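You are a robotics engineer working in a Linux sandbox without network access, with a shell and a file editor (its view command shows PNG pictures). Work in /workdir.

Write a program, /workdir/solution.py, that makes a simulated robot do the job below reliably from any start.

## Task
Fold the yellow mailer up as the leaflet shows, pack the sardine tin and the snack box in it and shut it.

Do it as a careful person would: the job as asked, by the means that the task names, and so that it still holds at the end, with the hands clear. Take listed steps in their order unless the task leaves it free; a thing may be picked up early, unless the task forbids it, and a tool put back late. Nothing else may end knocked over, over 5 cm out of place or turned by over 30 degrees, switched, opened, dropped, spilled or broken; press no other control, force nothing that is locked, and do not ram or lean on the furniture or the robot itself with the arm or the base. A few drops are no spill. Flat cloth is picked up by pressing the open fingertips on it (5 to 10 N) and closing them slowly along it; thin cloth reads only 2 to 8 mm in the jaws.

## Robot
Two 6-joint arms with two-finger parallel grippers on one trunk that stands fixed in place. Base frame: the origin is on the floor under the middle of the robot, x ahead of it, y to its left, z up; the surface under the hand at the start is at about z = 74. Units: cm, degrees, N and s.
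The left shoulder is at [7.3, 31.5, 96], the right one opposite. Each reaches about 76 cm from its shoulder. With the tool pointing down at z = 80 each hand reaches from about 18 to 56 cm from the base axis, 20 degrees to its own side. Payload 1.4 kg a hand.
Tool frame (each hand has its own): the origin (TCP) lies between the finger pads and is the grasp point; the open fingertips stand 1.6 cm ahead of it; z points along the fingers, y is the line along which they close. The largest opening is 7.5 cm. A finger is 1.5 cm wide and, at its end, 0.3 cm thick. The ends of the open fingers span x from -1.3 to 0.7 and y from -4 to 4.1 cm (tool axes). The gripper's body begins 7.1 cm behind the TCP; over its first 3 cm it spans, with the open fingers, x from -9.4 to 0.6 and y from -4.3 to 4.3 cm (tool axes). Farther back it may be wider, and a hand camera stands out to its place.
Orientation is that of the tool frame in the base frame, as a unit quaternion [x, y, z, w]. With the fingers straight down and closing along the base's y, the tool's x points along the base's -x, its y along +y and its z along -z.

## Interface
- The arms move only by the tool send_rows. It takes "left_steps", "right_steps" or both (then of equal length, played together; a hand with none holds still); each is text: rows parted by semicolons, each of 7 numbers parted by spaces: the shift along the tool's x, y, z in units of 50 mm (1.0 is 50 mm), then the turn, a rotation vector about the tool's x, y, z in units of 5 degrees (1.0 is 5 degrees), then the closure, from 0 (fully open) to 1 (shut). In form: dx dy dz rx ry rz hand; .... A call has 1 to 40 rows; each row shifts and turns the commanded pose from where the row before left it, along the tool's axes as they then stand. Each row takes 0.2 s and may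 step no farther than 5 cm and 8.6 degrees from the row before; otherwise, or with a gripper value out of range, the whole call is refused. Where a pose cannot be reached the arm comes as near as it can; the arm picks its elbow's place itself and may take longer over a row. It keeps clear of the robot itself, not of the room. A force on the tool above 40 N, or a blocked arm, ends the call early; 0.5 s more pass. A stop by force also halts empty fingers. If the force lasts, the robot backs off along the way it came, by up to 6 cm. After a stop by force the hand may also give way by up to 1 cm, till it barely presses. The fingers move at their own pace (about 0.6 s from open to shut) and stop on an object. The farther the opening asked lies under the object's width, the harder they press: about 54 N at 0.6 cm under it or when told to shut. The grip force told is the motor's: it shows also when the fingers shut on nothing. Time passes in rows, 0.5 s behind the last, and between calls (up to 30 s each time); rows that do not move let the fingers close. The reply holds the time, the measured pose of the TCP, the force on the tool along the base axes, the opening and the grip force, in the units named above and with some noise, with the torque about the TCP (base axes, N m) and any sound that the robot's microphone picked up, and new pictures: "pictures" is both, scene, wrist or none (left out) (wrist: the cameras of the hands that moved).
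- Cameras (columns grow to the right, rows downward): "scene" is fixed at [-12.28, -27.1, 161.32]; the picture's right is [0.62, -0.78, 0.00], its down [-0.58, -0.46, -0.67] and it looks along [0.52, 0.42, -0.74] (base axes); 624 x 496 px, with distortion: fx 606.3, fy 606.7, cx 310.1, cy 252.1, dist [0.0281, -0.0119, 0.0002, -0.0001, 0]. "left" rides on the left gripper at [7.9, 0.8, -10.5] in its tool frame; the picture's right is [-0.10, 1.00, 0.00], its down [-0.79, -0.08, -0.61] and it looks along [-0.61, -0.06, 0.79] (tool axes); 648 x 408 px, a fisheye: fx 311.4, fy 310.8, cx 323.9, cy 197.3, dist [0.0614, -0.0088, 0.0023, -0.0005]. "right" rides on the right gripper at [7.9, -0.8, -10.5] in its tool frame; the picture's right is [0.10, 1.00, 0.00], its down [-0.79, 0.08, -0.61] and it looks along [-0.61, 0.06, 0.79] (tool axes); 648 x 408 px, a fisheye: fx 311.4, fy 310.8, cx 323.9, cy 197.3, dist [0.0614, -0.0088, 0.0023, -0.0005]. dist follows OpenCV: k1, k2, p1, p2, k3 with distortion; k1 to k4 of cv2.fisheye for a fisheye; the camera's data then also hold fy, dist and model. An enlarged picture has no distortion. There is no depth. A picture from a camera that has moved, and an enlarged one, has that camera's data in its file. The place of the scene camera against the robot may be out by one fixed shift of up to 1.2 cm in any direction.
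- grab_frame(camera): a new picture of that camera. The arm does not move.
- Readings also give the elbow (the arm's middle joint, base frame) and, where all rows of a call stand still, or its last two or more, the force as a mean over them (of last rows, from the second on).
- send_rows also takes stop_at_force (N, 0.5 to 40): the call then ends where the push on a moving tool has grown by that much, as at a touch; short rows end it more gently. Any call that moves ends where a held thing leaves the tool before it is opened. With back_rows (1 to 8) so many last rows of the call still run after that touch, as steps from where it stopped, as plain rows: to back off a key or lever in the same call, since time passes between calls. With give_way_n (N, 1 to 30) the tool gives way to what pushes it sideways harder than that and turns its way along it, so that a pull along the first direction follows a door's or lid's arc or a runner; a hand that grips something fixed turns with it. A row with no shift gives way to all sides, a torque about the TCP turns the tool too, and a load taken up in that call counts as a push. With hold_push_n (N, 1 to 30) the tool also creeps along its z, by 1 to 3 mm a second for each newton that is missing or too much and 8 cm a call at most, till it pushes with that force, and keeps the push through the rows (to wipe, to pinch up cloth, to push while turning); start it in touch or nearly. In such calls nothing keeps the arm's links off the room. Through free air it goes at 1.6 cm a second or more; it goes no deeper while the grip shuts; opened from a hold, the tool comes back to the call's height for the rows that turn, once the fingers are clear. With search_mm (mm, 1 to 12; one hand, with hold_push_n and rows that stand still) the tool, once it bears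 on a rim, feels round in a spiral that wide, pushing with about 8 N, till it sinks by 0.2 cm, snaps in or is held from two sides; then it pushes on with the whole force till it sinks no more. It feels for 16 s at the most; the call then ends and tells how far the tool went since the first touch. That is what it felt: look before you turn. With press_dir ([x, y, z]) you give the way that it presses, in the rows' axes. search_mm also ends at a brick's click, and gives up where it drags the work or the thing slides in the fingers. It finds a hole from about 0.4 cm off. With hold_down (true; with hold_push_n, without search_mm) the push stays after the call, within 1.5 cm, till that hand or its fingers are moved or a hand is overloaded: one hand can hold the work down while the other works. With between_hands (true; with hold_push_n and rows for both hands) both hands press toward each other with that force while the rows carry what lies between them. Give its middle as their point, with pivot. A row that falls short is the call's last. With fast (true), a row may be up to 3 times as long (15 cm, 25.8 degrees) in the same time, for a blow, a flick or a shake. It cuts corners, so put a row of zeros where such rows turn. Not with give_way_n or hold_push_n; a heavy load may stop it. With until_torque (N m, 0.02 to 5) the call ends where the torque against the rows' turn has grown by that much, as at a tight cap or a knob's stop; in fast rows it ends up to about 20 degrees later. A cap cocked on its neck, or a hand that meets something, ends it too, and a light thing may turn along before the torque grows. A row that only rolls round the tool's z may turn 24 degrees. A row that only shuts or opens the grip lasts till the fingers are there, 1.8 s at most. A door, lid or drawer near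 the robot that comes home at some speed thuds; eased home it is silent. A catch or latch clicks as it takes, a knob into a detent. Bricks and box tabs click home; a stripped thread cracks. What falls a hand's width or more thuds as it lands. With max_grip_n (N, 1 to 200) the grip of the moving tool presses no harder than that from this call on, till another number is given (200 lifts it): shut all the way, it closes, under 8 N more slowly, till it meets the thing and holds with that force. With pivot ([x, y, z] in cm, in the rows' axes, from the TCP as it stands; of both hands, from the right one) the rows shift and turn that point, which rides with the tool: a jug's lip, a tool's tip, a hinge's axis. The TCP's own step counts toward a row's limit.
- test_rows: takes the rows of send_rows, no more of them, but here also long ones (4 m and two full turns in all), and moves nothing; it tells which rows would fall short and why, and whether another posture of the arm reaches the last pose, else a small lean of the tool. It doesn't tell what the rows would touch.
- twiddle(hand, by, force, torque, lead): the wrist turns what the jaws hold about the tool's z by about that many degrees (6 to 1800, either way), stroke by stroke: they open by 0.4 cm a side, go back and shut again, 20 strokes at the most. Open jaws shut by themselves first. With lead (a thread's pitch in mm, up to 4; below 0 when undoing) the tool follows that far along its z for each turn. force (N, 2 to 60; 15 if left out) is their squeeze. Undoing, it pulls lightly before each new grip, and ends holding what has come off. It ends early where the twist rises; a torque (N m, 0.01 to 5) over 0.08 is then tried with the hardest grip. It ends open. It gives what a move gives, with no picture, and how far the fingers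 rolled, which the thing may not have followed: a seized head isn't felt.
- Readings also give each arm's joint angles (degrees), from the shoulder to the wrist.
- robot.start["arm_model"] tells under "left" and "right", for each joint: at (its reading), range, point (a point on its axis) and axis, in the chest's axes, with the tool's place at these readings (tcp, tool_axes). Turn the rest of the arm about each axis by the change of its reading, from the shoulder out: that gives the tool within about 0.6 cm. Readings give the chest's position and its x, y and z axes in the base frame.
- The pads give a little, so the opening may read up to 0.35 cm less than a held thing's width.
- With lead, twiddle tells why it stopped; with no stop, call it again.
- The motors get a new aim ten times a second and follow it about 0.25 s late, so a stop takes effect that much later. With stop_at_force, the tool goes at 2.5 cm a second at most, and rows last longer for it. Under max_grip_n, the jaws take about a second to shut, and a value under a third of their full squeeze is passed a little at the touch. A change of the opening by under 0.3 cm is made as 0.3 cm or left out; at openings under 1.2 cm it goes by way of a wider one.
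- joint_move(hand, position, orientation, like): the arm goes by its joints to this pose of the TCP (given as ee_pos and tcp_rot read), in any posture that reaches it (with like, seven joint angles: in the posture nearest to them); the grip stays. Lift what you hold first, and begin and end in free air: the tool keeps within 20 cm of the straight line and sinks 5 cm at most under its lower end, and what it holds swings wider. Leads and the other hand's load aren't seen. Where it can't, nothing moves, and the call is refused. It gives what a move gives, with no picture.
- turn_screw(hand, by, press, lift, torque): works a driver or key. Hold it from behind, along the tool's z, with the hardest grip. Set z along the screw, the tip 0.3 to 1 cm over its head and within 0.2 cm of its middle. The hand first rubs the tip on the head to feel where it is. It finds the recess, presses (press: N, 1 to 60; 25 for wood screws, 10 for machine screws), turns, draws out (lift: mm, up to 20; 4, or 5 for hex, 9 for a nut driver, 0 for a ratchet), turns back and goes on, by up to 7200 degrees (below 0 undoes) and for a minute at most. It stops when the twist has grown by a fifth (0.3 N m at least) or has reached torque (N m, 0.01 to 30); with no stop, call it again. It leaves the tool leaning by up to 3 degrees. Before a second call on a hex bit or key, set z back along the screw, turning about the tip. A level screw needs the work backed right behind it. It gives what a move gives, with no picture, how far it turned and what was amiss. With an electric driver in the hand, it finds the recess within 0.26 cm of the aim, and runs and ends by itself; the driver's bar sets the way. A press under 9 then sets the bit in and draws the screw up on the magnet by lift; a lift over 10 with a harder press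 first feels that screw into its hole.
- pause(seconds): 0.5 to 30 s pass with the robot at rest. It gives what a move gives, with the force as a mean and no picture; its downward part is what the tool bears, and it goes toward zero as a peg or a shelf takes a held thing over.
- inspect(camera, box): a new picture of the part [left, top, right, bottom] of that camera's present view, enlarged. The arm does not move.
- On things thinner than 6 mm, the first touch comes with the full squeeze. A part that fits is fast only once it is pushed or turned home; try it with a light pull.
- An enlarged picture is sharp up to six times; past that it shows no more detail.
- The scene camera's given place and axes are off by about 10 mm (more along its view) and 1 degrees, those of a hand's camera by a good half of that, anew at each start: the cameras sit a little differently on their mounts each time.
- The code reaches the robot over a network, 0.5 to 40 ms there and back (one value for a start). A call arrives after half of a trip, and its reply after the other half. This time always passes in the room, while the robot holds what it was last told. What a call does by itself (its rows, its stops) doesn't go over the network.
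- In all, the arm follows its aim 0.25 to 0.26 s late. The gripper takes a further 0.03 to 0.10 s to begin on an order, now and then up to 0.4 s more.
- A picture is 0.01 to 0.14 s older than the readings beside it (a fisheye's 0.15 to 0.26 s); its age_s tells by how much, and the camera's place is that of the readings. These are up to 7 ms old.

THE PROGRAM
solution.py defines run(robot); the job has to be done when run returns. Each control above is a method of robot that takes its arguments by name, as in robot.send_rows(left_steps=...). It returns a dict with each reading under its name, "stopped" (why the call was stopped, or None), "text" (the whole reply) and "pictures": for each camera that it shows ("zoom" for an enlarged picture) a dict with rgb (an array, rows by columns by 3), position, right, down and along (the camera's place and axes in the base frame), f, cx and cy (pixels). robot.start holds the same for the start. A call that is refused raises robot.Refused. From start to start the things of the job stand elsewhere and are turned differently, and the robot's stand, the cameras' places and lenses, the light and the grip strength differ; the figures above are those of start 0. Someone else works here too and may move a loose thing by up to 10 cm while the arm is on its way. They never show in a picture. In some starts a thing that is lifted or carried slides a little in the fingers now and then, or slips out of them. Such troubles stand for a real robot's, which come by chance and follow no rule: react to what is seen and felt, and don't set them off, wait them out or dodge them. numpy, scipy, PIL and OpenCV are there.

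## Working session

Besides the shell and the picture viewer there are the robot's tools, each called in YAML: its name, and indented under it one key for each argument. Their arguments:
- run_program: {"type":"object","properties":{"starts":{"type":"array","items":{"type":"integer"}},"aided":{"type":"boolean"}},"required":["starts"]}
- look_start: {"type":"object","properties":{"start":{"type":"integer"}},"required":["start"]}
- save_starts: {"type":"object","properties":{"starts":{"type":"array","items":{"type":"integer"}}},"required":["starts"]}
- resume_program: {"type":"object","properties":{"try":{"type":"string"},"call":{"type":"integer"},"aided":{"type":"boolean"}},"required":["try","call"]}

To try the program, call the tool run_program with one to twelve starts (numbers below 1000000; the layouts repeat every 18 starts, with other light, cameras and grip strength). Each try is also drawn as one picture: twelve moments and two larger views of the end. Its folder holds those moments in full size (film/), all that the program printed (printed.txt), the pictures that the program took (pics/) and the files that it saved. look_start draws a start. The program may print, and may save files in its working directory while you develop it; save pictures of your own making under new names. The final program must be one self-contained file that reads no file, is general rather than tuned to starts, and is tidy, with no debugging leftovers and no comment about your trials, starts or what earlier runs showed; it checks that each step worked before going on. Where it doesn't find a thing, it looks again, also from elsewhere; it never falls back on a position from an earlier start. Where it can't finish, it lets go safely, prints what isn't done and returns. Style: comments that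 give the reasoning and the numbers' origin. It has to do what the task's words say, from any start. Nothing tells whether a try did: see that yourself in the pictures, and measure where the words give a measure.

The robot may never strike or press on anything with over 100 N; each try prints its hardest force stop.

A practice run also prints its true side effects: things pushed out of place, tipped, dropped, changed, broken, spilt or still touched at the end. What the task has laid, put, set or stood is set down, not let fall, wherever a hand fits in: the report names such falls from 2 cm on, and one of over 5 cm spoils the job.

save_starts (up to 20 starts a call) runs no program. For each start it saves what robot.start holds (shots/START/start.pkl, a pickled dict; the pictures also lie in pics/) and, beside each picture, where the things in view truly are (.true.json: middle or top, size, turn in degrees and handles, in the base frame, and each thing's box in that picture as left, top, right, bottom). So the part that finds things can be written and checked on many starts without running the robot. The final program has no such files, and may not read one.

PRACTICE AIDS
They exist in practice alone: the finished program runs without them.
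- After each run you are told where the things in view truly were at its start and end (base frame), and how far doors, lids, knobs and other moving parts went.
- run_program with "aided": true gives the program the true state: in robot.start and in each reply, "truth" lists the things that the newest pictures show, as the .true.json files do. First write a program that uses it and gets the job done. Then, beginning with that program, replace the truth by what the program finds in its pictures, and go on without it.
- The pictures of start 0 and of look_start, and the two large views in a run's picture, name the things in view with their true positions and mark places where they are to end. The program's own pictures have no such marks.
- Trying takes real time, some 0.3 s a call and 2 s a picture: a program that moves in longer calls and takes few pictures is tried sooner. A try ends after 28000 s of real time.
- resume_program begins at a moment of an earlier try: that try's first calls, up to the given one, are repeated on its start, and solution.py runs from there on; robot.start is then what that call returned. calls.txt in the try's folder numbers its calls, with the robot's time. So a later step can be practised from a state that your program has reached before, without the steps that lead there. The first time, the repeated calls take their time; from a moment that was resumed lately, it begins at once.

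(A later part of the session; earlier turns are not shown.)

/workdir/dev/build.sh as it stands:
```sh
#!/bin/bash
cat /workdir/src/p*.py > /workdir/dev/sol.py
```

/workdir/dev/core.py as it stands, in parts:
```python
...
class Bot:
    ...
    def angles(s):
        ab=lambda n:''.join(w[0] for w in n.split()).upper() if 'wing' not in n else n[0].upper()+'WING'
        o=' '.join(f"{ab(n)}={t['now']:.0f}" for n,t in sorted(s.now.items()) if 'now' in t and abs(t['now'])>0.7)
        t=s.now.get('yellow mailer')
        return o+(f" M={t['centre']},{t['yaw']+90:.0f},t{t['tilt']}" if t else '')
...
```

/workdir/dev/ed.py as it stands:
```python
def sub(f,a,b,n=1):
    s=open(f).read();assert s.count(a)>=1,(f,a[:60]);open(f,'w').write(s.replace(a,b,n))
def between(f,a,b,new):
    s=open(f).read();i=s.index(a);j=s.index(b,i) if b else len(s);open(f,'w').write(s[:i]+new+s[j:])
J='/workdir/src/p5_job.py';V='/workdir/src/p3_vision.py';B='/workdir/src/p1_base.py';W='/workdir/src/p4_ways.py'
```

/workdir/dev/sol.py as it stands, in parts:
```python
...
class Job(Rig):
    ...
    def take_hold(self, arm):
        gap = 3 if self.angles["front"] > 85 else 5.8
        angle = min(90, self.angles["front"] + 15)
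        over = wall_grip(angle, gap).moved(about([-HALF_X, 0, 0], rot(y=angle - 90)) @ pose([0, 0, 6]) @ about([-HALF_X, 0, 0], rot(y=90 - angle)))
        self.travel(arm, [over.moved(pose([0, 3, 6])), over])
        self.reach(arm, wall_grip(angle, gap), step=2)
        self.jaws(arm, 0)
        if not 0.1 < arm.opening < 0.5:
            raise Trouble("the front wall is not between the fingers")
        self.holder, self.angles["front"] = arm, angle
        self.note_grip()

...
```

run_program:
  starts: [118,124,125,126,127,128]
  aided: true

```text
start 118: the program ran to its end; ended at 904 s after 628 calls; force stops 0; side effects: none; picture: runs/111_start118/film.png
truly, at the start (base frame, cm): yellow mailer middle [29.8, 2.0, 74.2], turned -60.0 degrees; sardine tin middle [46.8, 24.6, 75.2], turned 48.0 degrees; yellow mailer inside top [30.2, 2.2, 74.3], turned -60.0 degrees; snack box middle [55.6, -14.2, 75.0], turned -112.0 degrees; saltine stack middle [45.2, 48.2, 78.3], turned -83.0 degrees; tomato paste can middle [45.2, 57.0, 78.3], turned -83.0 degrees; drying sachet pack middle [49.2, -51.0, 79.2], turned -83.0 degrees; salsa jar middle [54.0, 48.2, 78.0], turned -97.0 degrees; saltine stack middle [54.0, 57.0, 78.3], turned -97.0 degrees; bag clip pack middle [57.2, -48.5, 79.2], turned -86.0 degrees; yellow mailer left inner wall middle [19.7, 19.7, 74.2], turned to -0.0 degrees (shut 90.0, open 0.0); crossbar middle [45.2, -70.0, 75.2], turned -90.0 degrees; yellow mailer right front ear middle [28.1, -13.7, 74.2], turned to -0.0 degrees (shut 90.0, open 0.0); yellow mailer right inner wall middle [39.9, -15.8, 74.2], turned to -0.0 degrees (shut 90.0, open 0.0); yellow mailer left lid wing middle [40.2, 21.2, 74.1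], turned to -0.0 degrees (shut 90.0, open 0.0); yellow mailer left back ear middle [31.5, 17.6, 74.2], turned to 0.0 degrees (shut 90.0, open 0.0)
truly, at the end (base frame, cm): yellow mailer middle [39.6, -1.1, 74.1], turned -95.0 degrees; saltine stack middle [45.2, 48.2, 78.3], turned -83.0 degrees; drying sachet pack middle [49.2, -51.0, 79.2], turned -83.0 degrees; tomato paste can middle [45.2, 57.0, 78.3], turned -83.0 degrees; yellow mailer right wall top middle [38.7, -11.1, 80.5], turned to 90.3 degrees (shut 90.0, open 0.0); salsa jar middle [54.0, 48.2, 78.0], turned -97.0 degrees; yellow mailer right outer wall middle [38.6, -11.4, 77.3], turned to 89.6 degrees (shut 90.0, open 0.0); yellow mailer right inner wall middle [38.7, -10.7, 77.3], turned to 89.0 degrees (shut 90.0, open 0.0); bag clip pack middle [57.2, -48.5, 79.2], turned -86.0 degrees; yellow mailer left wall top middle [40.4, 8.8, 80.5], turned to 89.5 degrees (shut 90.0, open 0.0); saltine stack middle [54.0, 57.0, 78.3], turned -97.0 degrees; yellow mailer left outer wall middle [40.5, 9.2, 77.3], turned to 89.6 degrees (shut 90.0, open 0.0); yellow mailer left inner wall middle [40.4, 8.5, 77.4], turned to 89.9 degrees (shut 90.0, open 0.0); yellow mailer left lid wing middle [40.4, 7.9, 77.9], turned to 93.1 degrees (shut 90.0, open 0.0); tomato paste can middle [62.8, 48.2, 78.3], turned -97.0 degrees; yellow mailer lid middle [39.6, -1.1, 80.2], turned to 91.1 degrees (shut 90.0, open 0.0)
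truly, parts that move: yellow mailer left inner wall turns from 90 (shut) to 0 (open) degrees: -0 at the start, -0 to 107.6 on the way, 89.9 at the end; yellow mailer right front ear turns from 90 (shut) to 0 (open) degrees: -0 at the start, -0 to 158.1 on the way, 89.5 at the end; yellow mailer right inner wall turns from 90 (shut) to 0 (open) degrees: -0 at the start, -0 to 108.5 on the way, 89 at the end; yellow mailer left lid wing turns from 90 (shut) to 0 (open) degrees: -0 at the start, -0 to 159.3 on the way, 93.1 at the end; yellow mailer left back ear turns from 90 (shut) to 0 (open) degrees: 0 at the start, -8 to 153.5 on the way, 89.6 at the end; yellow mailer right wall top turns from 90 (shut) to 0 (open) degrees: -0 at the start, -0 to 92.3 on the way, 90.3 at the end; yellow mailer right outer wall turns from 90 (shut) to 0 (open) degrees: -0 at the start, -0 to 90.4 on the way, 89.6 at the end; yellow mailer left wall top turns from 90 (shut) to 0 (open) degrees: -0 at the start, -0 to 99.6 on the way, 89.5 at the end

start 124: the program ran to its end; ended at 960 s after 663 calls; force stops 0; side effects: none; picture: runs/111_start124/film.png
truly, at the start (base frame, cm): yellow mailer middle [31.9, 8.2, 74.1], turned -116.0 degrees; sardine tin middle [52.9, 29.9, 75.0], turned -66.0 degrees; yellow mailer inside top [32.3, 8.1, 74.3], turned -116.0 degrees; snack box middle [56.2, -22.5, 75.0], turned 56.0 degrees; drying sachet pack middle [49.2, -51.0, 79.2], turned -83.0 degrees; tomato paste can middle [45.2, 57.0, 78.3], turned -83.0 degrees; saltine stack middle [45.2, 48.2, 78.3], turned -83.0 degrees; bag clip pack middle [57.2, -48.5, 79.2], turned -86.0 degrees; saltine stack middle [54.0, 57.0, 78.3], turned -97.0 degrees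; crossbar middle [45.2, -70.0, 75.2], turned -90.0 degrees; salsa jar middle [54.0, 48.2, 78.0], turned -97.0 degrees; jar label pack middle [65.2, -51.0, 79.2], turned -96.0 degrees; storage caddy middle [51.2, 74.5, 77.0], turned -90.0 degrees; salsa jar middle [62.8, 57.0, 78.0], turned -83.0 degrees; yellow mailer left inner wall middle [40.9, 26.6, 74.1], turned to 0.0 degrees (shut 90.0, open 0.0); tomato paste can middle [62.8, 48.2, 78.3], turned -97.0 degrees
truly, at the end (base frame, cm): saltine stack middle [45.2, 48.2, 78.3], turned -83.0 degrees; drying sachet pack middle [49.2, -51.0, 79.2], turned -83.0 degrees; tomato paste can middle [45.2, 57.0, 78.3], turned -83.0 degrees; salsa jar middle [54.0, 48.2, 78.0], turned -97.0 degrees; yellow mailer right wall top middle [39.8, -11.7, 80.5], turned to 90.0 degrees (shut 90.0, open 0.0); yellow mailer right outer wall middle [39.8, -12.0, 77.3], turned to 89.6 degrees (shut 90.0, open 0.0); yellow mailer right inner wall middle [39.8, -11.3, 77.3], turned to 89.3 degrees (shut 90.0, open 0.0); yellow mailer right lid wing middle [39.9, -10.7, 77.9], turned to 94.1 degrees (shut 90.0, open 0.0); bag clip pack middle [57.2, -48.5, 79.2], turned -86.0 degrees; saltine stack middle [54.0, 57.0, 78.3], turned -97.0 degrees; yellow mailer left wall top middle [41.6, 8.3, 80.5], turned to 90.3 degrees (shut 90.0, open 0.0); yellow mailer left outer wall middle [41.6, 8.6, 77.3], turned to 89.6 degrees (shut 90.0, open 0.0); yellow mailer left inner wall middle [41.5, 7.9, 77.3], turned to 89.1 degrees (shut 90.0, open 0.0); yellow mailer left lid wing middle [41.5, 7.4, 77.9], turned to 92.8 degrees (shut 90.0, open 0.0); tomato paste can middle [62.8, 48.2, 78.3], turned -97.0 degrees; yellow mailer lid middle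 [40.7, -1.7, 80.2], turned to 91.2 degrees (shut 90.0, open 0.0)
truly, parts that move: yellow mailer left inner wall turns from 90 (shut) to 0 (open) degrees: 0 at the start, 0 to 106.4 on the way, 89.1 at the end; yellow mailer right inner wall turns from 90 (shut) to 0 (open) degrees: 0 at the start, 0 to 112.3 on the way, 89.3 at the end; yellow mailer right lid wing turns from 90 (shut) to 0 (open) degrees: 0 at the start, 0 to 160.9 on the way, 94.1 at the end; yellow mailer right back ear turns from 90 (shut) to 0 (open) degrees: 0 at the start, -11.5 to 156.9 on the way, 89.6 at the end; yellow mailer right wall top turns from 90 (shut) to 0 (open) degrees: 0 at the start, 0 to 90.9 on the way, 90 at the end; yellow mailer left wall top turns from 90 (shut) to 0 (open) degrees: 0 at the start, 0 to 99.5 on the way, 90.3 at the end; yellow mailer left outer wall turns from 90 (shut) to 0 (open) degrees: 0 at the start, 0 to 90.4 on the way, 89.6 at the end; yellow mailer left front ear turns from 90 (shut) to 0 (open) degrees: -0 at the start, -0 to 160.9 on the way, 89.5 at the end

start 125: the program ran to its end; ended at 957 s after 656 calls; force stops 0; side effects: none; picture: runs/111_start125/film.png
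truly, at the start (base frame, cm): yellow mailer middle [42.3, -5.6, 74.1], turned -123.0 degrees; sardine tin middle [36.1, 34.5, 75.0], turned 97.0 degrees; yellow mailer inside top [42.6, -5.8, 74.3], turned -123.0 degrees; snack box middle [49.1, -30.4, 75.2], turned -89.0 degrees; yellow mailer left front ear middle [41.4, 10.1, 74.1], turned to -0.0 degrees (shut 90.0, open 0.0); yellow mailer front wall middle [34.5, -0.6, 74.1], turned to 0.0 degrees (shut 90.0, open 0.0); drying sachet pack middle [54.2, -51.0, 79.2], turned -83.0 degrees; yellow mailer left outer wall middle [49.6, 5.8, 74.1], turned to 0.0 degrees (shut 90.0, open 0.0); crossbar middle [50.2, -70.0, 75.2], turned -90.0 degrees; yellow mailer left wall top middle [51.4, 8.7, 74.1], turned to 0.0 degrees (shut 90.0, open 0.0); yellow mailer left inner wall middle [53.3, 11.6, 74.1], turned to 0.0 degrees (shut 90.0, open 0.0); yellow mailer right front ear middle [27.7, -11.4, 74.1], turned to -0.0 degrees (shut 90.0, open 0.0); bag clip pack middle [62.2, -48.5, 79.2], turned -86.0 degrees; yellow mailer left back ear middle [56.9, 0.2, 74.1], turned to 0.0 degrees (shut 90.0, open 0.0); yellow mailer right outer wall middle [35.0, -17.0, 74.1], turned to -0.0 degrees (shut 90.0, open 0.0); yellow mailer right inner wall middle [31.3, -22.8, 74.1], turned to 0.0 degrees (shut 90.0, open 0.0)
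truly, at the end (base frame, cm): saltine stack middle [50.2, 48.2, 78.3], turned -83.0 degrees; yellow mailer right wall top middle [38.1, -12.2, 80.4], turned to 90.6 degrees (shut 90.0, open 0.0); yellow mailer right outer wall middle [38.1, -12.6, 77.3], turned to 89.6 degrees (shut 90.0, open 0.0); tomato paste can middle [50.2, 57.0, 78.3], turned -83.0 degrees; yellow mailer right inner wall middle [38.2, -11.8, 77.3], turned to 88.8 degrees (shut 90.0, open 0.0); drying sachet pack middle [54.2, -51.0, 79.2], turned -83.0 degrees; yellow mailer left wall top middle [40.4, 7.7, 80.5], turned to 89.9 degrees (shut 90.0, open 0.0); salsa jar middle [59.0, 48.2, 78.0], turned -97.0 degrees; yellow mailer left outer wall middle [40.5, 8.0, 77.3], turned to 89.6 degrees (shut 90.0, open 0.0); yellow mailer left inner wall middle [40.4, 7.3, 77.4], turned to 89.4 degrees (shut 90.0, open 0.0); yellow mailer left lid wing middle [40.4, 6.9, 77.9], turned to 89.9 degrees (shut 90.0, open 0.0); saltine stack middle [59.0, 57.0, 78.3], turned -97.0 degrees; bag clip pack middle [62.2, -48.5, 79.2], turned -86.0 degrees; yellow mailer lid middle [39.3, -2.3, 80.2], turned to 91.1 degrees (shut 90.0, open 0.0); yellow mailer front wall middle [33.1, -1.6, 77.3], turned to 89.3 degrees (shut 90.0, open 0.0); yellow mailer tuck flap middle [33.4, -1.6, 77.2], turned to 88.5 degrees (shut 90.0, open 0.0)
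truly, parts that move: yellow mailer left front ear turns from 90 (shut) to 0 (open) degrees: -0 at the start, -0 to 158.6 on the way, 89.5 at the end; yellow mailer front wall turns from 90 (shut) to 0 (open) degrees: 0 at the start, 0 to 114.3 on the way, 89.3 at the end; yellow mailer left outer wall turns from 90 (shut) to 0 (open) degrees: 0 at the start, -0.1 to 90.4 on the way, 89.6 at the end; yellow mailer left wall top turns from 90 (shut) to 0 (open) degrees: 0 at the start, 0 to 99.5 on the way, 89.9 at the end; yellow mailer left inner wall turns from 90 (shut) to 0 (open) degrees: 0 at the start, 0 to 107 on the way, 89.4 at the end; yellow mailer right front ear turns from 90 (shut) to 0 (open) degrees: -0 at the start, -0 to 156.7 on the way, 89.5 at the end; yellow mailer left back ear turns from 90 (shut) to 0 (open) degrees: 0 at the start, -1.2 to 156.3 on the way, 89.6 at the end; yellow mailer right outer wall turns from 90 (shut) to 0 (open) degrees: -0 at the start, -0 to 90.4 on the way, 89.6 at the end

start 126: the program ran to its end; ended at 995 s after 682 calls; force stops 0; side effects: none; picture: runs/111_start126/film.png
truly, at the start (base frame, cm): yellow mailer middle [29.2, 12.8, 74.2], turned -117.0 degrees; sardine tin middle [46.6, 32.9, 75.2], turned -107.0 degrees; yellow mailer inside top [29.6, 12.6, 74.3], turned -117.0 degrees; snack box middle [46.0, -20.1, 75.0], turned -10.0 degrees; yellow mailer right back ear middle [31.7, -2.7, 74.1], turned to 0.0 degrees (shut 90.0, open 0.0); yellow mailer right wall top middle [21.6, -2.4, 74.2], turned to -0.0 degrees (shut 90.0, open 0.0); yellow mailer right inner wall middle [20.1, -5.5, 74.2], turned to -0.0 degrees (shut 90.0, open 0.0); yellow mailer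 right outer wall middle [23.2, 0.7, 74.2], turned to -0.0 degrees (shut 90.0, open 0.0); yellow mailer right lid wing middle [40.6, -5.9, 74.1], turned to 0.0 degrees (shut 90.0, open 0.0); tomato paste can middle [45.2, 62.0, 78.3], turned -83.0 degrees; saltine stack middle [45.2, 53.2, 78.3], turned -83.0 degrees; yellow mailer right front ear middle [15.3, 5.5, 74.2], turned to -0.0 degrees (shut 90.0, open 0.0); yellow mailer back wall middle [37.5, 8.6, 74.1], turned to 0.0 degrees (shut 90.0, open 0.0); yellow mailer lid middle [45.7, 4.5, 74.1], turned to -0.0 degrees (shut 90.0, open 0.0); yellow mailer front wall middle [20.9, 16.9, 74.2], turned to -0.0 degrees (shut 90.0, open 0.0); saltine stack middle [54.0, 62.0, 78.3], turned -97.0 degrees
truly, at the end (base frame, cm): drying sachet pack middle [49.2, -46.0, 79.2], turned -83.0 degrees; saltine stack middle [45.2, 53.2, 78.3], turned -83.0 degrees; yellow mailer right wall top middle [40.0, -11.6, 80.5], turned to 90.3 degrees (shut 90.0, open 0.0); bag clip pack middle [57.2, -43.5, 79.2], turned -86.0 degrees; yellow mailer right outer wall middle [39.9, -11.9, 77.3], turned to 89.6 degrees (shut 90.0, open 0.0); salsa jar middle [54.0, 53.2, 78.0], turned -97.0 degrees; tomato paste can middle [45.2, 62.0, 78.3], turned -83.0 degrees; yellow mailer right inner wall middle [40.0, -11.2, 77.3], turned to 89.1 degrees (shut 90.0, open 0.0); yellow mailer left wall top middle [42.5, 8.3, 80.5], turned to 90.4 degrees (shut 90.0, open 0.0); yellow mailer left outer wall middle [42.6, 8.6, 77.3], turned to 89.6 degrees (shut 90.0, open 0.0); crossbar middle [45.2, -65.0, 75.2], turned -90.0 degrees; yellow mailer left inner wall middle [42.5, 7.9, 77.3], turned to 88.9 degrees (shut 90.0, open 0.0); yellow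 mailer left lid wing middle [42.4, 7.3, 77.9], turned to 94.5 degrees (shut 90.0, open 0.0); saltine stack middle [54.0, 62.0, 78.3], turned -97.0 degrees; jar label pack middle [65.2, -46.0, 79.2], turned -96.0 degrees; tomato paste can middle [62.8, 53.2, 78.3], turned -97.0 degrees
truly, parts that move: yellow mailer right back ear turns from 90 (shut) to 0 (open) degrees: 0 at the start, -12.7 to 152.7 on the way, 89.5 at the end; yellow mailer right wall top turns from 90 (shut) to 0 (open) degrees: -0 at the start, -0 to 90.5 on the way, 90.3 at the end; yellow mailer right inner wall turns from 90 (shut) to 0 (open) degrees: -0 at the start, -0 to 110.3 on the way, 89.1 at the end; yellow mailer right outer wall turns from 90 (shut) to 0 (open) degrees: -0 at the start, -0 to 90.4 on the way, 89.6 at the end; yellow mailer right lid wing turns from 90 (shut) to 0 (open) degrees: 0 at the start, 0 to 161.7 on the way, 94.8 at the end; yellow mailer right front ear turns from 90 (shut) to 0 (open) degrees: -0 at the start, -0 to 158.8 on the way, 89.5 at the end; yellow mailer back wall turns from 90 (shut) to 0 (open) degrees: 0 at the start, -0.2 to 142 on the way, 91.1 at the end; yellow mailer lid turns from 90 (shut) to 0 (open) degrees: -0 at the start, -4.4 to 91.1 on the way, 91.1 at the end

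start 127: the program ran to its end; ended at 955 s after 675 calls; force stops 0; side effects: none; picture: runs/111_start127/film.png
truly, at the start (base frame, cm): yellow mailer middle [32.8, -5.6, 74.1], turned -96.0 degrees; sardine tin middle [54.8, 18.3, 75.0], turned -156.0 degrees; yellow mailer inside top [33.2, -5.7, 74.3], turned -96.0 degrees; snack box middle [62.7, -32.1, 75.0], turned -28.0 degrees; saltine stack middle [45.2, 43.2, 78.3], turned -83.0 degrees; tomato paste can middle [45.2, 52.0, 78.3], turned -83.0 degrees; drying sachet pack middle [49.2, -56.0, 79.2], turned -83.0 degrees; salsa jar middle [54.0, 43.2, 78.0], turned -97.0 degrees; saltine stack middle [54.0, 52.0, 78.3], turned -97.0 degrees; crossbar middle [45.2, -75.0, 75.2], turned -90.0 degrees; bag clip pack middle [57.2, -53.5, 79.2], turned -86.0 degrees; yellow mailer left inner wall middle [35.1, 14.7, 74.1], turned to 0.0 degrees (shut 90.0, open 0.0); yellow mailer right inner wall middle [30.5, -25.9, 74.1], turned to 0.0 degrees (shut 90.0, open 0.0); tomato paste can middle [62.8, 43.2, 78.3], turned -97.0 degrees; yellow mailer left wall top middle [34.7, 11.3, 74.1], turned to 0.0 degrees (shut 90.0, open 0.0); salsa jar middle [62.8, 52.0, 78.0], turned -83.0 degrees
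truly, at the end (base frame, cm): saltine stack middle [45.2, 43.2, 78.3], turned -83.0 degrees; tomato paste can middle [45.2, 52.0, 78.3], turned -83.0 degrees; salsa jar middle [54.0, 43.2, 78.0], turned -97.0 degrees; yellow mailer right wall top middle [39.0, -11.3, 80.4], turned to 90.5 degrees (shut 90.0, open 0.0); drying sachet pack middle [49.2, -56.0, 79.2], turned -83.0 degrees; saltine stack middle [54.0, 52.0, 78.3], turned -97.0 degrees; yellow mailer right outer wall middle [39.0, -11.7, 77.3], turned to 89.6 degrees (shut 90.0, open 0.0); yellow mailer right inner wall middle [39.0, -10.9, 77.3], turned to 88.8 degrees (shut 90.0, open 0.0); yellow mailer left wall top middle [40.8, 8.6, 80.5], turned to 90.2 degrees (shut 90.0, open 0.0); yellow mailer left outer wall middle [40.8, 9.0, 77.3], turned to 89.6 degrees (shut 90.0, open 0.0); bag clip pack middle [57.2, -53.5, 79.2], turned -86.0 degrees; yellow mailer left lid wing middle [40.8, 7.6, 77.9], turned to 95.4 degrees (shut 90.0, open 0.0); tomato paste can middle [62.8, 43.2, 78.3], turned -97.0 degrees; salsa jar middle [62.8, 52.0, 78.0], turned -83.0 degrees; yellow mailer lid middle [39.9, -1.4, 80.2], turned to 91.2 degrees (shut 90.0, open 0.0); yellow mailer front wall middle [33.7, -0.8, 77.3], turned to 89.4 degrees (shut 90.0, open 0.0)
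truly, parts that move: yellow mailer left inner wall turns from 90 (shut) to 0 (open) degrees: 0 at the start, 0 to 107.2 on the way, 89.1 at the end; yellow mailer right inner wall turns from 90 (shut) to 0 (open) degrees: 0 at the start, 0 to 111.3 on the way, 88.8 at the end; yellow mailer left wall top turns from 90 (shut) to 0 (open) degrees: 0 at the start, 0 to 99.5 on the way, 90.2 at the end; yellow mailer right wall top turns from 90 (shut) to 0 (open) degrees: 0 at the start, 0 to 90.8 on the way, 90.5 at the end; yellow mailer right outer wall turns from 90 (shut) to 0 (open) degrees: 0 at the start, 0 to 90.4 on the way, 89.6 at the end; yellow mailer right back ear turns from 90 (shut) to 0 (open) degrees: 0 at the start, -12.3 to 154.8 on the way, 89.6 at the end; yellow mailer right front ear turns from 90 (shut) to 0 (open) degrees: -0 at the start, -0 to 160.4 on the way, 89.5 at the end; yellow mailer right lid wing turns from 90 (shut) to 0 (open) degrees: 0 at the start, 0 to 162.4 on the way, 94.7 at the end

start 128: the program ran to its end; ended at 941 s after 655 calls; force stops 0; side effects: none; picture: runs/111_start128/film.png
truly, at the start (base frame, cm): yellow mailer middle [28.4, -6.4, 74.1], turned -75.0 degrees; sardine tin middle [53.8, 22.5, 75.0], turned 56.0 degrees; yellow mailer inside top [28.8, -6.3, 74.3], turned -75.0 degrees; snack box middle [46.4, -26.1, 75.0], turned 81.0 degrees; saltine stack middle [45.2, 43.2, 78.3], turned -83.0 degrees; tomato paste can middle [45.2, 52.0, 78.3], turned -83.0 degrees; salsa jar middle [54.0, 43.2, 78.0], turned -97.0 degrees; saltine stack middle [54.0, 52.0, 78.3], turned -97.0 degrees; drying sachet pack middle [49.2, -56.0, 79.2], turned -83.0 degrees; yellow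 mailer right inner wall middle [33.5, -26.2, 74.1], turned to 0.0 degrees (shut 90.0, open 0.0); yellow mailer left inner wall middle [23.3, 13.3, 74.1], turned to 0.0 degrees (shut 90.0, open 0.0); tomato paste can middle [62.8, 43.2, 78.3], turned -97.0 degrees; yellow mailer right wall top middle [32.7, -22.9, 74.1], turned to 0.0 degrees (shut 90.0, open 0.0); yellow mailer right front ear middle [22.7, -21.1, 74.1], turned to -0.0 degrees (shut 90.0, open 0.0); storage caddy middle [51.2, 69.5, 77.0], turned -90.0 degrees; salsa jar middle [62.8, 52.0, 78.0], turned -83.0 degrees
truly, at the end (base frame, cm): saltine stack middle [45.2, 43.2, 78.3], turned -83.0 degrees; tomato paste can middle [45.2, 52.0, 78.3], turned -83.0 degrees; salsa jar middle [54.0, 43.2, 78.0], turned -97.0 degrees; yellow mailer right wall top middle [39.0, -11.7, 80.5], turned to 90.3 degrees (shut 90.0, open 0.0); drying sachet pack middle [49.2, -56.0, 79.2], turned -83.0 degrees; yellow mailer right outer wall middle [39.0, -12.0, 77.3], turned to 89.6 degrees (shut 90.0, open 0.0); saltine stack middle [54.0, 52.0, 78.3], turned -97.0 degrees; yellow mailer right inner wall middle [39.1, -11.3, 77.3], turned to 89.1 degrees (shut 90.0, open 0.0); yellow mailer left wall top middle [41.3, 8.2, 80.5], turned to 89.9 degrees (shut 90.0, open 0.0); bag clip pack middle [57.2, -53.5, 79.2], turned -86.0 degrees; yellow mailer left outer wall middle [41.3, 8.6, 77.3], turned to 89.6 degrees (shut 90.0, open 0.0); yellow mailer left inner wall middle [41.2, 7.9, 77.4], turned to 89.5 degrees (shut 90.0, open 0.0); yellow mailer left lid wing middle [41.2, 7.3, 77.9], turned to 92.7 degrees (shut 90.0, open 0.0); tomato paste can middle [62.8, 43.2, 78.3], turned -97.0 degrees; salsa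 jar middle [62.8, 52.0, 78.0], turned -83.0 degrees; yellow mailer lid middle [40.2, -1.7, 80.2], turned to 91.2 degrees (shut 90.0, open 0.0)
truly, parts that move: yellow mailer right inner wall turns from 90 (shut) to 0 (open) degrees: 0 at the start, 0 to 111.6 on the way, 89.1 at the end; yellow mailer left inner wall turns from 90 (shut) to 0 (open) degrees: 0 at the start, 0 to 108.9 on the way, 89.5 at the end; yellow mailer right wall top turns from 90 (shut) to 0 (open) degrees: 0 at the start, 0 to 90.6 on the way, 90.3 at the end; yellow mailer right front ear turns from 90 (shut) to 0 (open) degrees: -0 at the start, -0 to 161.4 on the way, 89.5 at the end; yellow mailer right outer wall turns from 90 (shut) to 0 (open) degrees: 0 at the start, 0 to 90.4 on the way, 89.6 at the end; yellow mailer right back ear turns from 90 (shut) to 0 (open) degrees: 0 at the start, -13.6 to 152.8 on the way, 89.6 at the end; yellow mailer front wall turns from 90 (shut) to 0 (open) degrees: 0 at the start, 0 to 112.5 on the way, 89.4 at the end; yellow mailer left wall top turns from 90 (shut) to 0 (open) degrees: 0 at the start, 0 to 99.6 on the way, 89.9 at the end
```

```bash
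cd /workdir; dev/sm 111 118 124 125 126 127 128
```

```text
== 118
SURVEY [4, 4] rms 0.59 err [ 0.47 -0.92] -1.5 cpu 1
ROOM {'far': 66, 'left': 45, 'right': -39}
SURVEY [10, 10] rms 0.76 err [ 0.13 -1.08] -1.0 cpu 2
  MEASURE err(0.13,-0.14,-0.3) prior(0.2,0.2,0) front 40>88.2/62.5 170 0.76
  MEASURE err(-0.01,0.00,-0.1) prior(0.1,-0.1,-0) front 88>88.2/62.5 170 0.74
SHOWN 34
SHOWN 42
  MEASURE err(-0.23,0.13,-0.5) prior(0.0,-0.1,0) lid 0>1.2/-0.3 tuck 0>6.7/-1.2 118 0.61
  MEASURE err(-0.31,0.12,0.0) prior(-0.3,0.1,0) lid 1>5.1/1.6 tuck 41>48.0/40.4 108 0.6
  JOINT 610 left 880.9 [-0.03  0.06  0.03]
  JOINT 619 right 891.2 [ 0.04 -0.06  0.2 ]
DONE
END lW93 rW94 t 904
== 124
SURVEY [4, 4] rms 0.48 err [ 0.46 -0.35] -1.1 cpu 2
ROOM {'far': 70, 'left': 44, 'right': -33}
SURVEY [10, 10] rms 0.77 err [-0.33  0.03] -0.7 cpu 2
  JOINT 234 left 341.6 [0.03 0.03 0.13]
SHOWN 34
SHOWN 41
DONE
END lW93 rW94 t 960
== 125
SURVEY [4, 4] rms 0.53 err [0.25 0.76] 1.2 cpu 1
ROOM {'far': 69, 'left': 47, 'right': -38}
SURVEY [9, 10] rms 0.63 err [ 0.96 -0.12] 0.4 cpu 2
SHOWN 35
SHOWN 41
  MEASURE err(-0.13,-0.03,0.9) prior(-0.1,-0.2,1) lid 0>1.4/-0.3 tuck 0>4.1/-0.0 140 0.65
DONE
END rW94 t 957
== 126
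SURVEY [4, 4] rms 0.47 err [-0.66 -0.57] 0.1 cpu 1
ROOM {'far': 65, 'left': 49, 'right': -32}
SURVEY [10, 10] rms 0.86 err [-0.68  0.53] -0.3 cpu 2
  MEASURE err(-0.08,0.16,-0.2) prior(0.7,0.4,-1) front 71>71.4/65.4 170 0.91
  MEASURE err(-0.10,0.17,-0.2) prior(-0.1,0.2,-0) front 71>71.4/65.4 168 0.92
SHOWN 34
SHOWN 40
  MEASURE err(-0.19,0.03,-0.8) prior(-0.1,0.1,0) lid -1>0.6/-0.3 tuck 0>10.3/-0.5 144 0.67
DONE
END lW94 rW95 t 995
== 127
SURVEY [4, 4] rms 0.9 err [0.13 0.56] 0.7 cpu 1
ROOM {'far': 64, 'left': 41, 'right': -41}
SURVEY [10, 10] rms 0.86 err [ 0.2  -0.37] -0.1 cpu 3
  JOINT 237 left 338.0 [ 0.08 -0.04  0.27]
  MEASURE err(-0.20,0.20,0.3) prior(0.4,-0.0,-0) front 61>60.6/66.3 168 0.9
  MEASURE err(-0.29,0.20,0.2) prior(-0.2,0.2,0) front 61>60.6/66.3 176 0.9
SHOWN 33
SHOWN 39
  MEASURE err(-0.37,0.07,0.3) prior(-0.1,-0.1,0) lid 0>1.2/-0.2 tuck 0>5.8/-0.0 134 0.7
  MEASURE err(-0.32,0.01,0.3) prior(-0.4,-0.0,0) lid 1>4.6/1.5 tuck 41>48.0/39.2 116 0.61
DONE
END lW95 rW95 t 955
== 128
SURVEY [4, 4] rms 0.49 err [ 0.21 -0.  ] -0.6 cpu 1
ROOM {'far': 63, 'left': 39, 'right': -43}
SURVEY [10, 10] rms 0.76 err [ 0.33 -0.25] -0.0 cpu 2
  MEASURE err(-0.12,0.20,-0.5) prior(0.3,0.1,-1) front 37>95.5/64.1 186 0.81
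  MEASURE err(-0.10,0.07,-0.7) prior(-0.1,0.2,-1) front 96>95.0/64.1 188 0.83
  MEASURE err(-0.68,0.25,-1.8) prior(-0.0,-0.2,-1) back 80>81.7/82.3 87 0.64
SHOWN 34
SHOWN 42
  MEASURE err(-0.33,-0.04,-0.7) prior(-0.0,0.0,0) lid -0>0.6/-0.5 tuck 0>6.0/-0.1 131 0.64
  JOINT 636 left 917.3 [0.16 0.08 0.34]
  JOINT 646 right 928.1 [ 0.1  -0.11  0.15]
DONE
END lW93 rW94 t 941
```

```bash
cd /workdir && cat > /tmp/e.py <<'EOF'
from ed import *
sub(J,'''        gap = 3 if self.angles["front"] > 85 else 5.8
        angle = min(90, self.angles["front"] + 15)
''','''        """Till a side is locked, the front wall springs back to 66 degrees or less, though its outline may suggest more."""
        angle, gap = (90, 3) if self.locked else (min(66, self.angles["front"]) + 15, 5.8)
''')
EOF
PYTHONPATH=dev python3 /tmp/e.py; dev/build.sh; for s in 118 124 125 126 127 128; do echo == $s; W=150 dev/lg 111 $s | grep -E 'lock_side|ease_grip' | grep -v ' L(-[56]\| R(-[56]' | sed -E 's/ t[0-9]+ / /; s/e\([^)]*\)//; s/dM.*\)//' | awk '/heard/{print NR": "$0}' ; done
```

```text
== 118
2: #350 lock_side:1341 R(-3.8,-10.1,7.1)F(-4,-1,18) o0.94 | BW88 FW87 lBE-8 rW6  heard: click, click
8: #415 lock_side:1341 L(-3.4,9.7,7.3)F(-2,1,19) o0.96 | BW89 FW88 t1 heard: click, click
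== 124
3: #382 lock_side:1341 R(-3.6,-9.9,7.1)F(-1,1,23) o0.93 | BW84 FW87 rI100 rW6 rP80  heard: click, click
8: #446 lock_side:1341 L(-3.5,9.8,7.2)F(-3,1,20) o0.93 | BW89 FW88 t2 heard: click, click
== 125
2: #374 lock_side:1341 R(-3.6,-10.0,7.3)F(-5,-2,20) o0.93 | BW84 FW86 rI100 rW6 rP80  heard: click, click
8: #437 lock_side:1341 L(-3.5,9.8,7.3)F(-2,-0,16) o0.93 | BW89 FW88 lI96 lP84 t2 heard: click, click
== 126
3: #392 lock_side:1341 R(-3.6,-9.9,7.0)F(-2,-1,21) o0.94 | BW87 FW87 rI96 rW5 rP84  heard: click, click
8: #459 lock_side:1341 L(-3.7,9.7,7.2)F(-0,0,14) o0.92 | BW89 FW88 lI99 lP82 t1 heard: click, click
== 127
3: #387 lock_side:1341 R(-3.4,-10.0,7.2)F(-3,-2,23) o0.94 | BW87 FW86 rI98 rW6 rP82  heard: click, click
8: #450 lock_side:1341 L(-3.6,9.9,7.2)F(-1,1,16) o0.94 | BW89 FW88 t1 heard: click, click
== 128
3: #367 lock_side:1341 R(-3.5,-9.8,7.1)F(-5,-1,26) o0.96 | BW87 FW86 rI94 rW6 rP86  heard: click, click
8: #431 lock_side:1341 L(-3.5,9.8,7.2)F(-2,2,17) o0.93 | BW89 FW87 t1 heard: click, click
```

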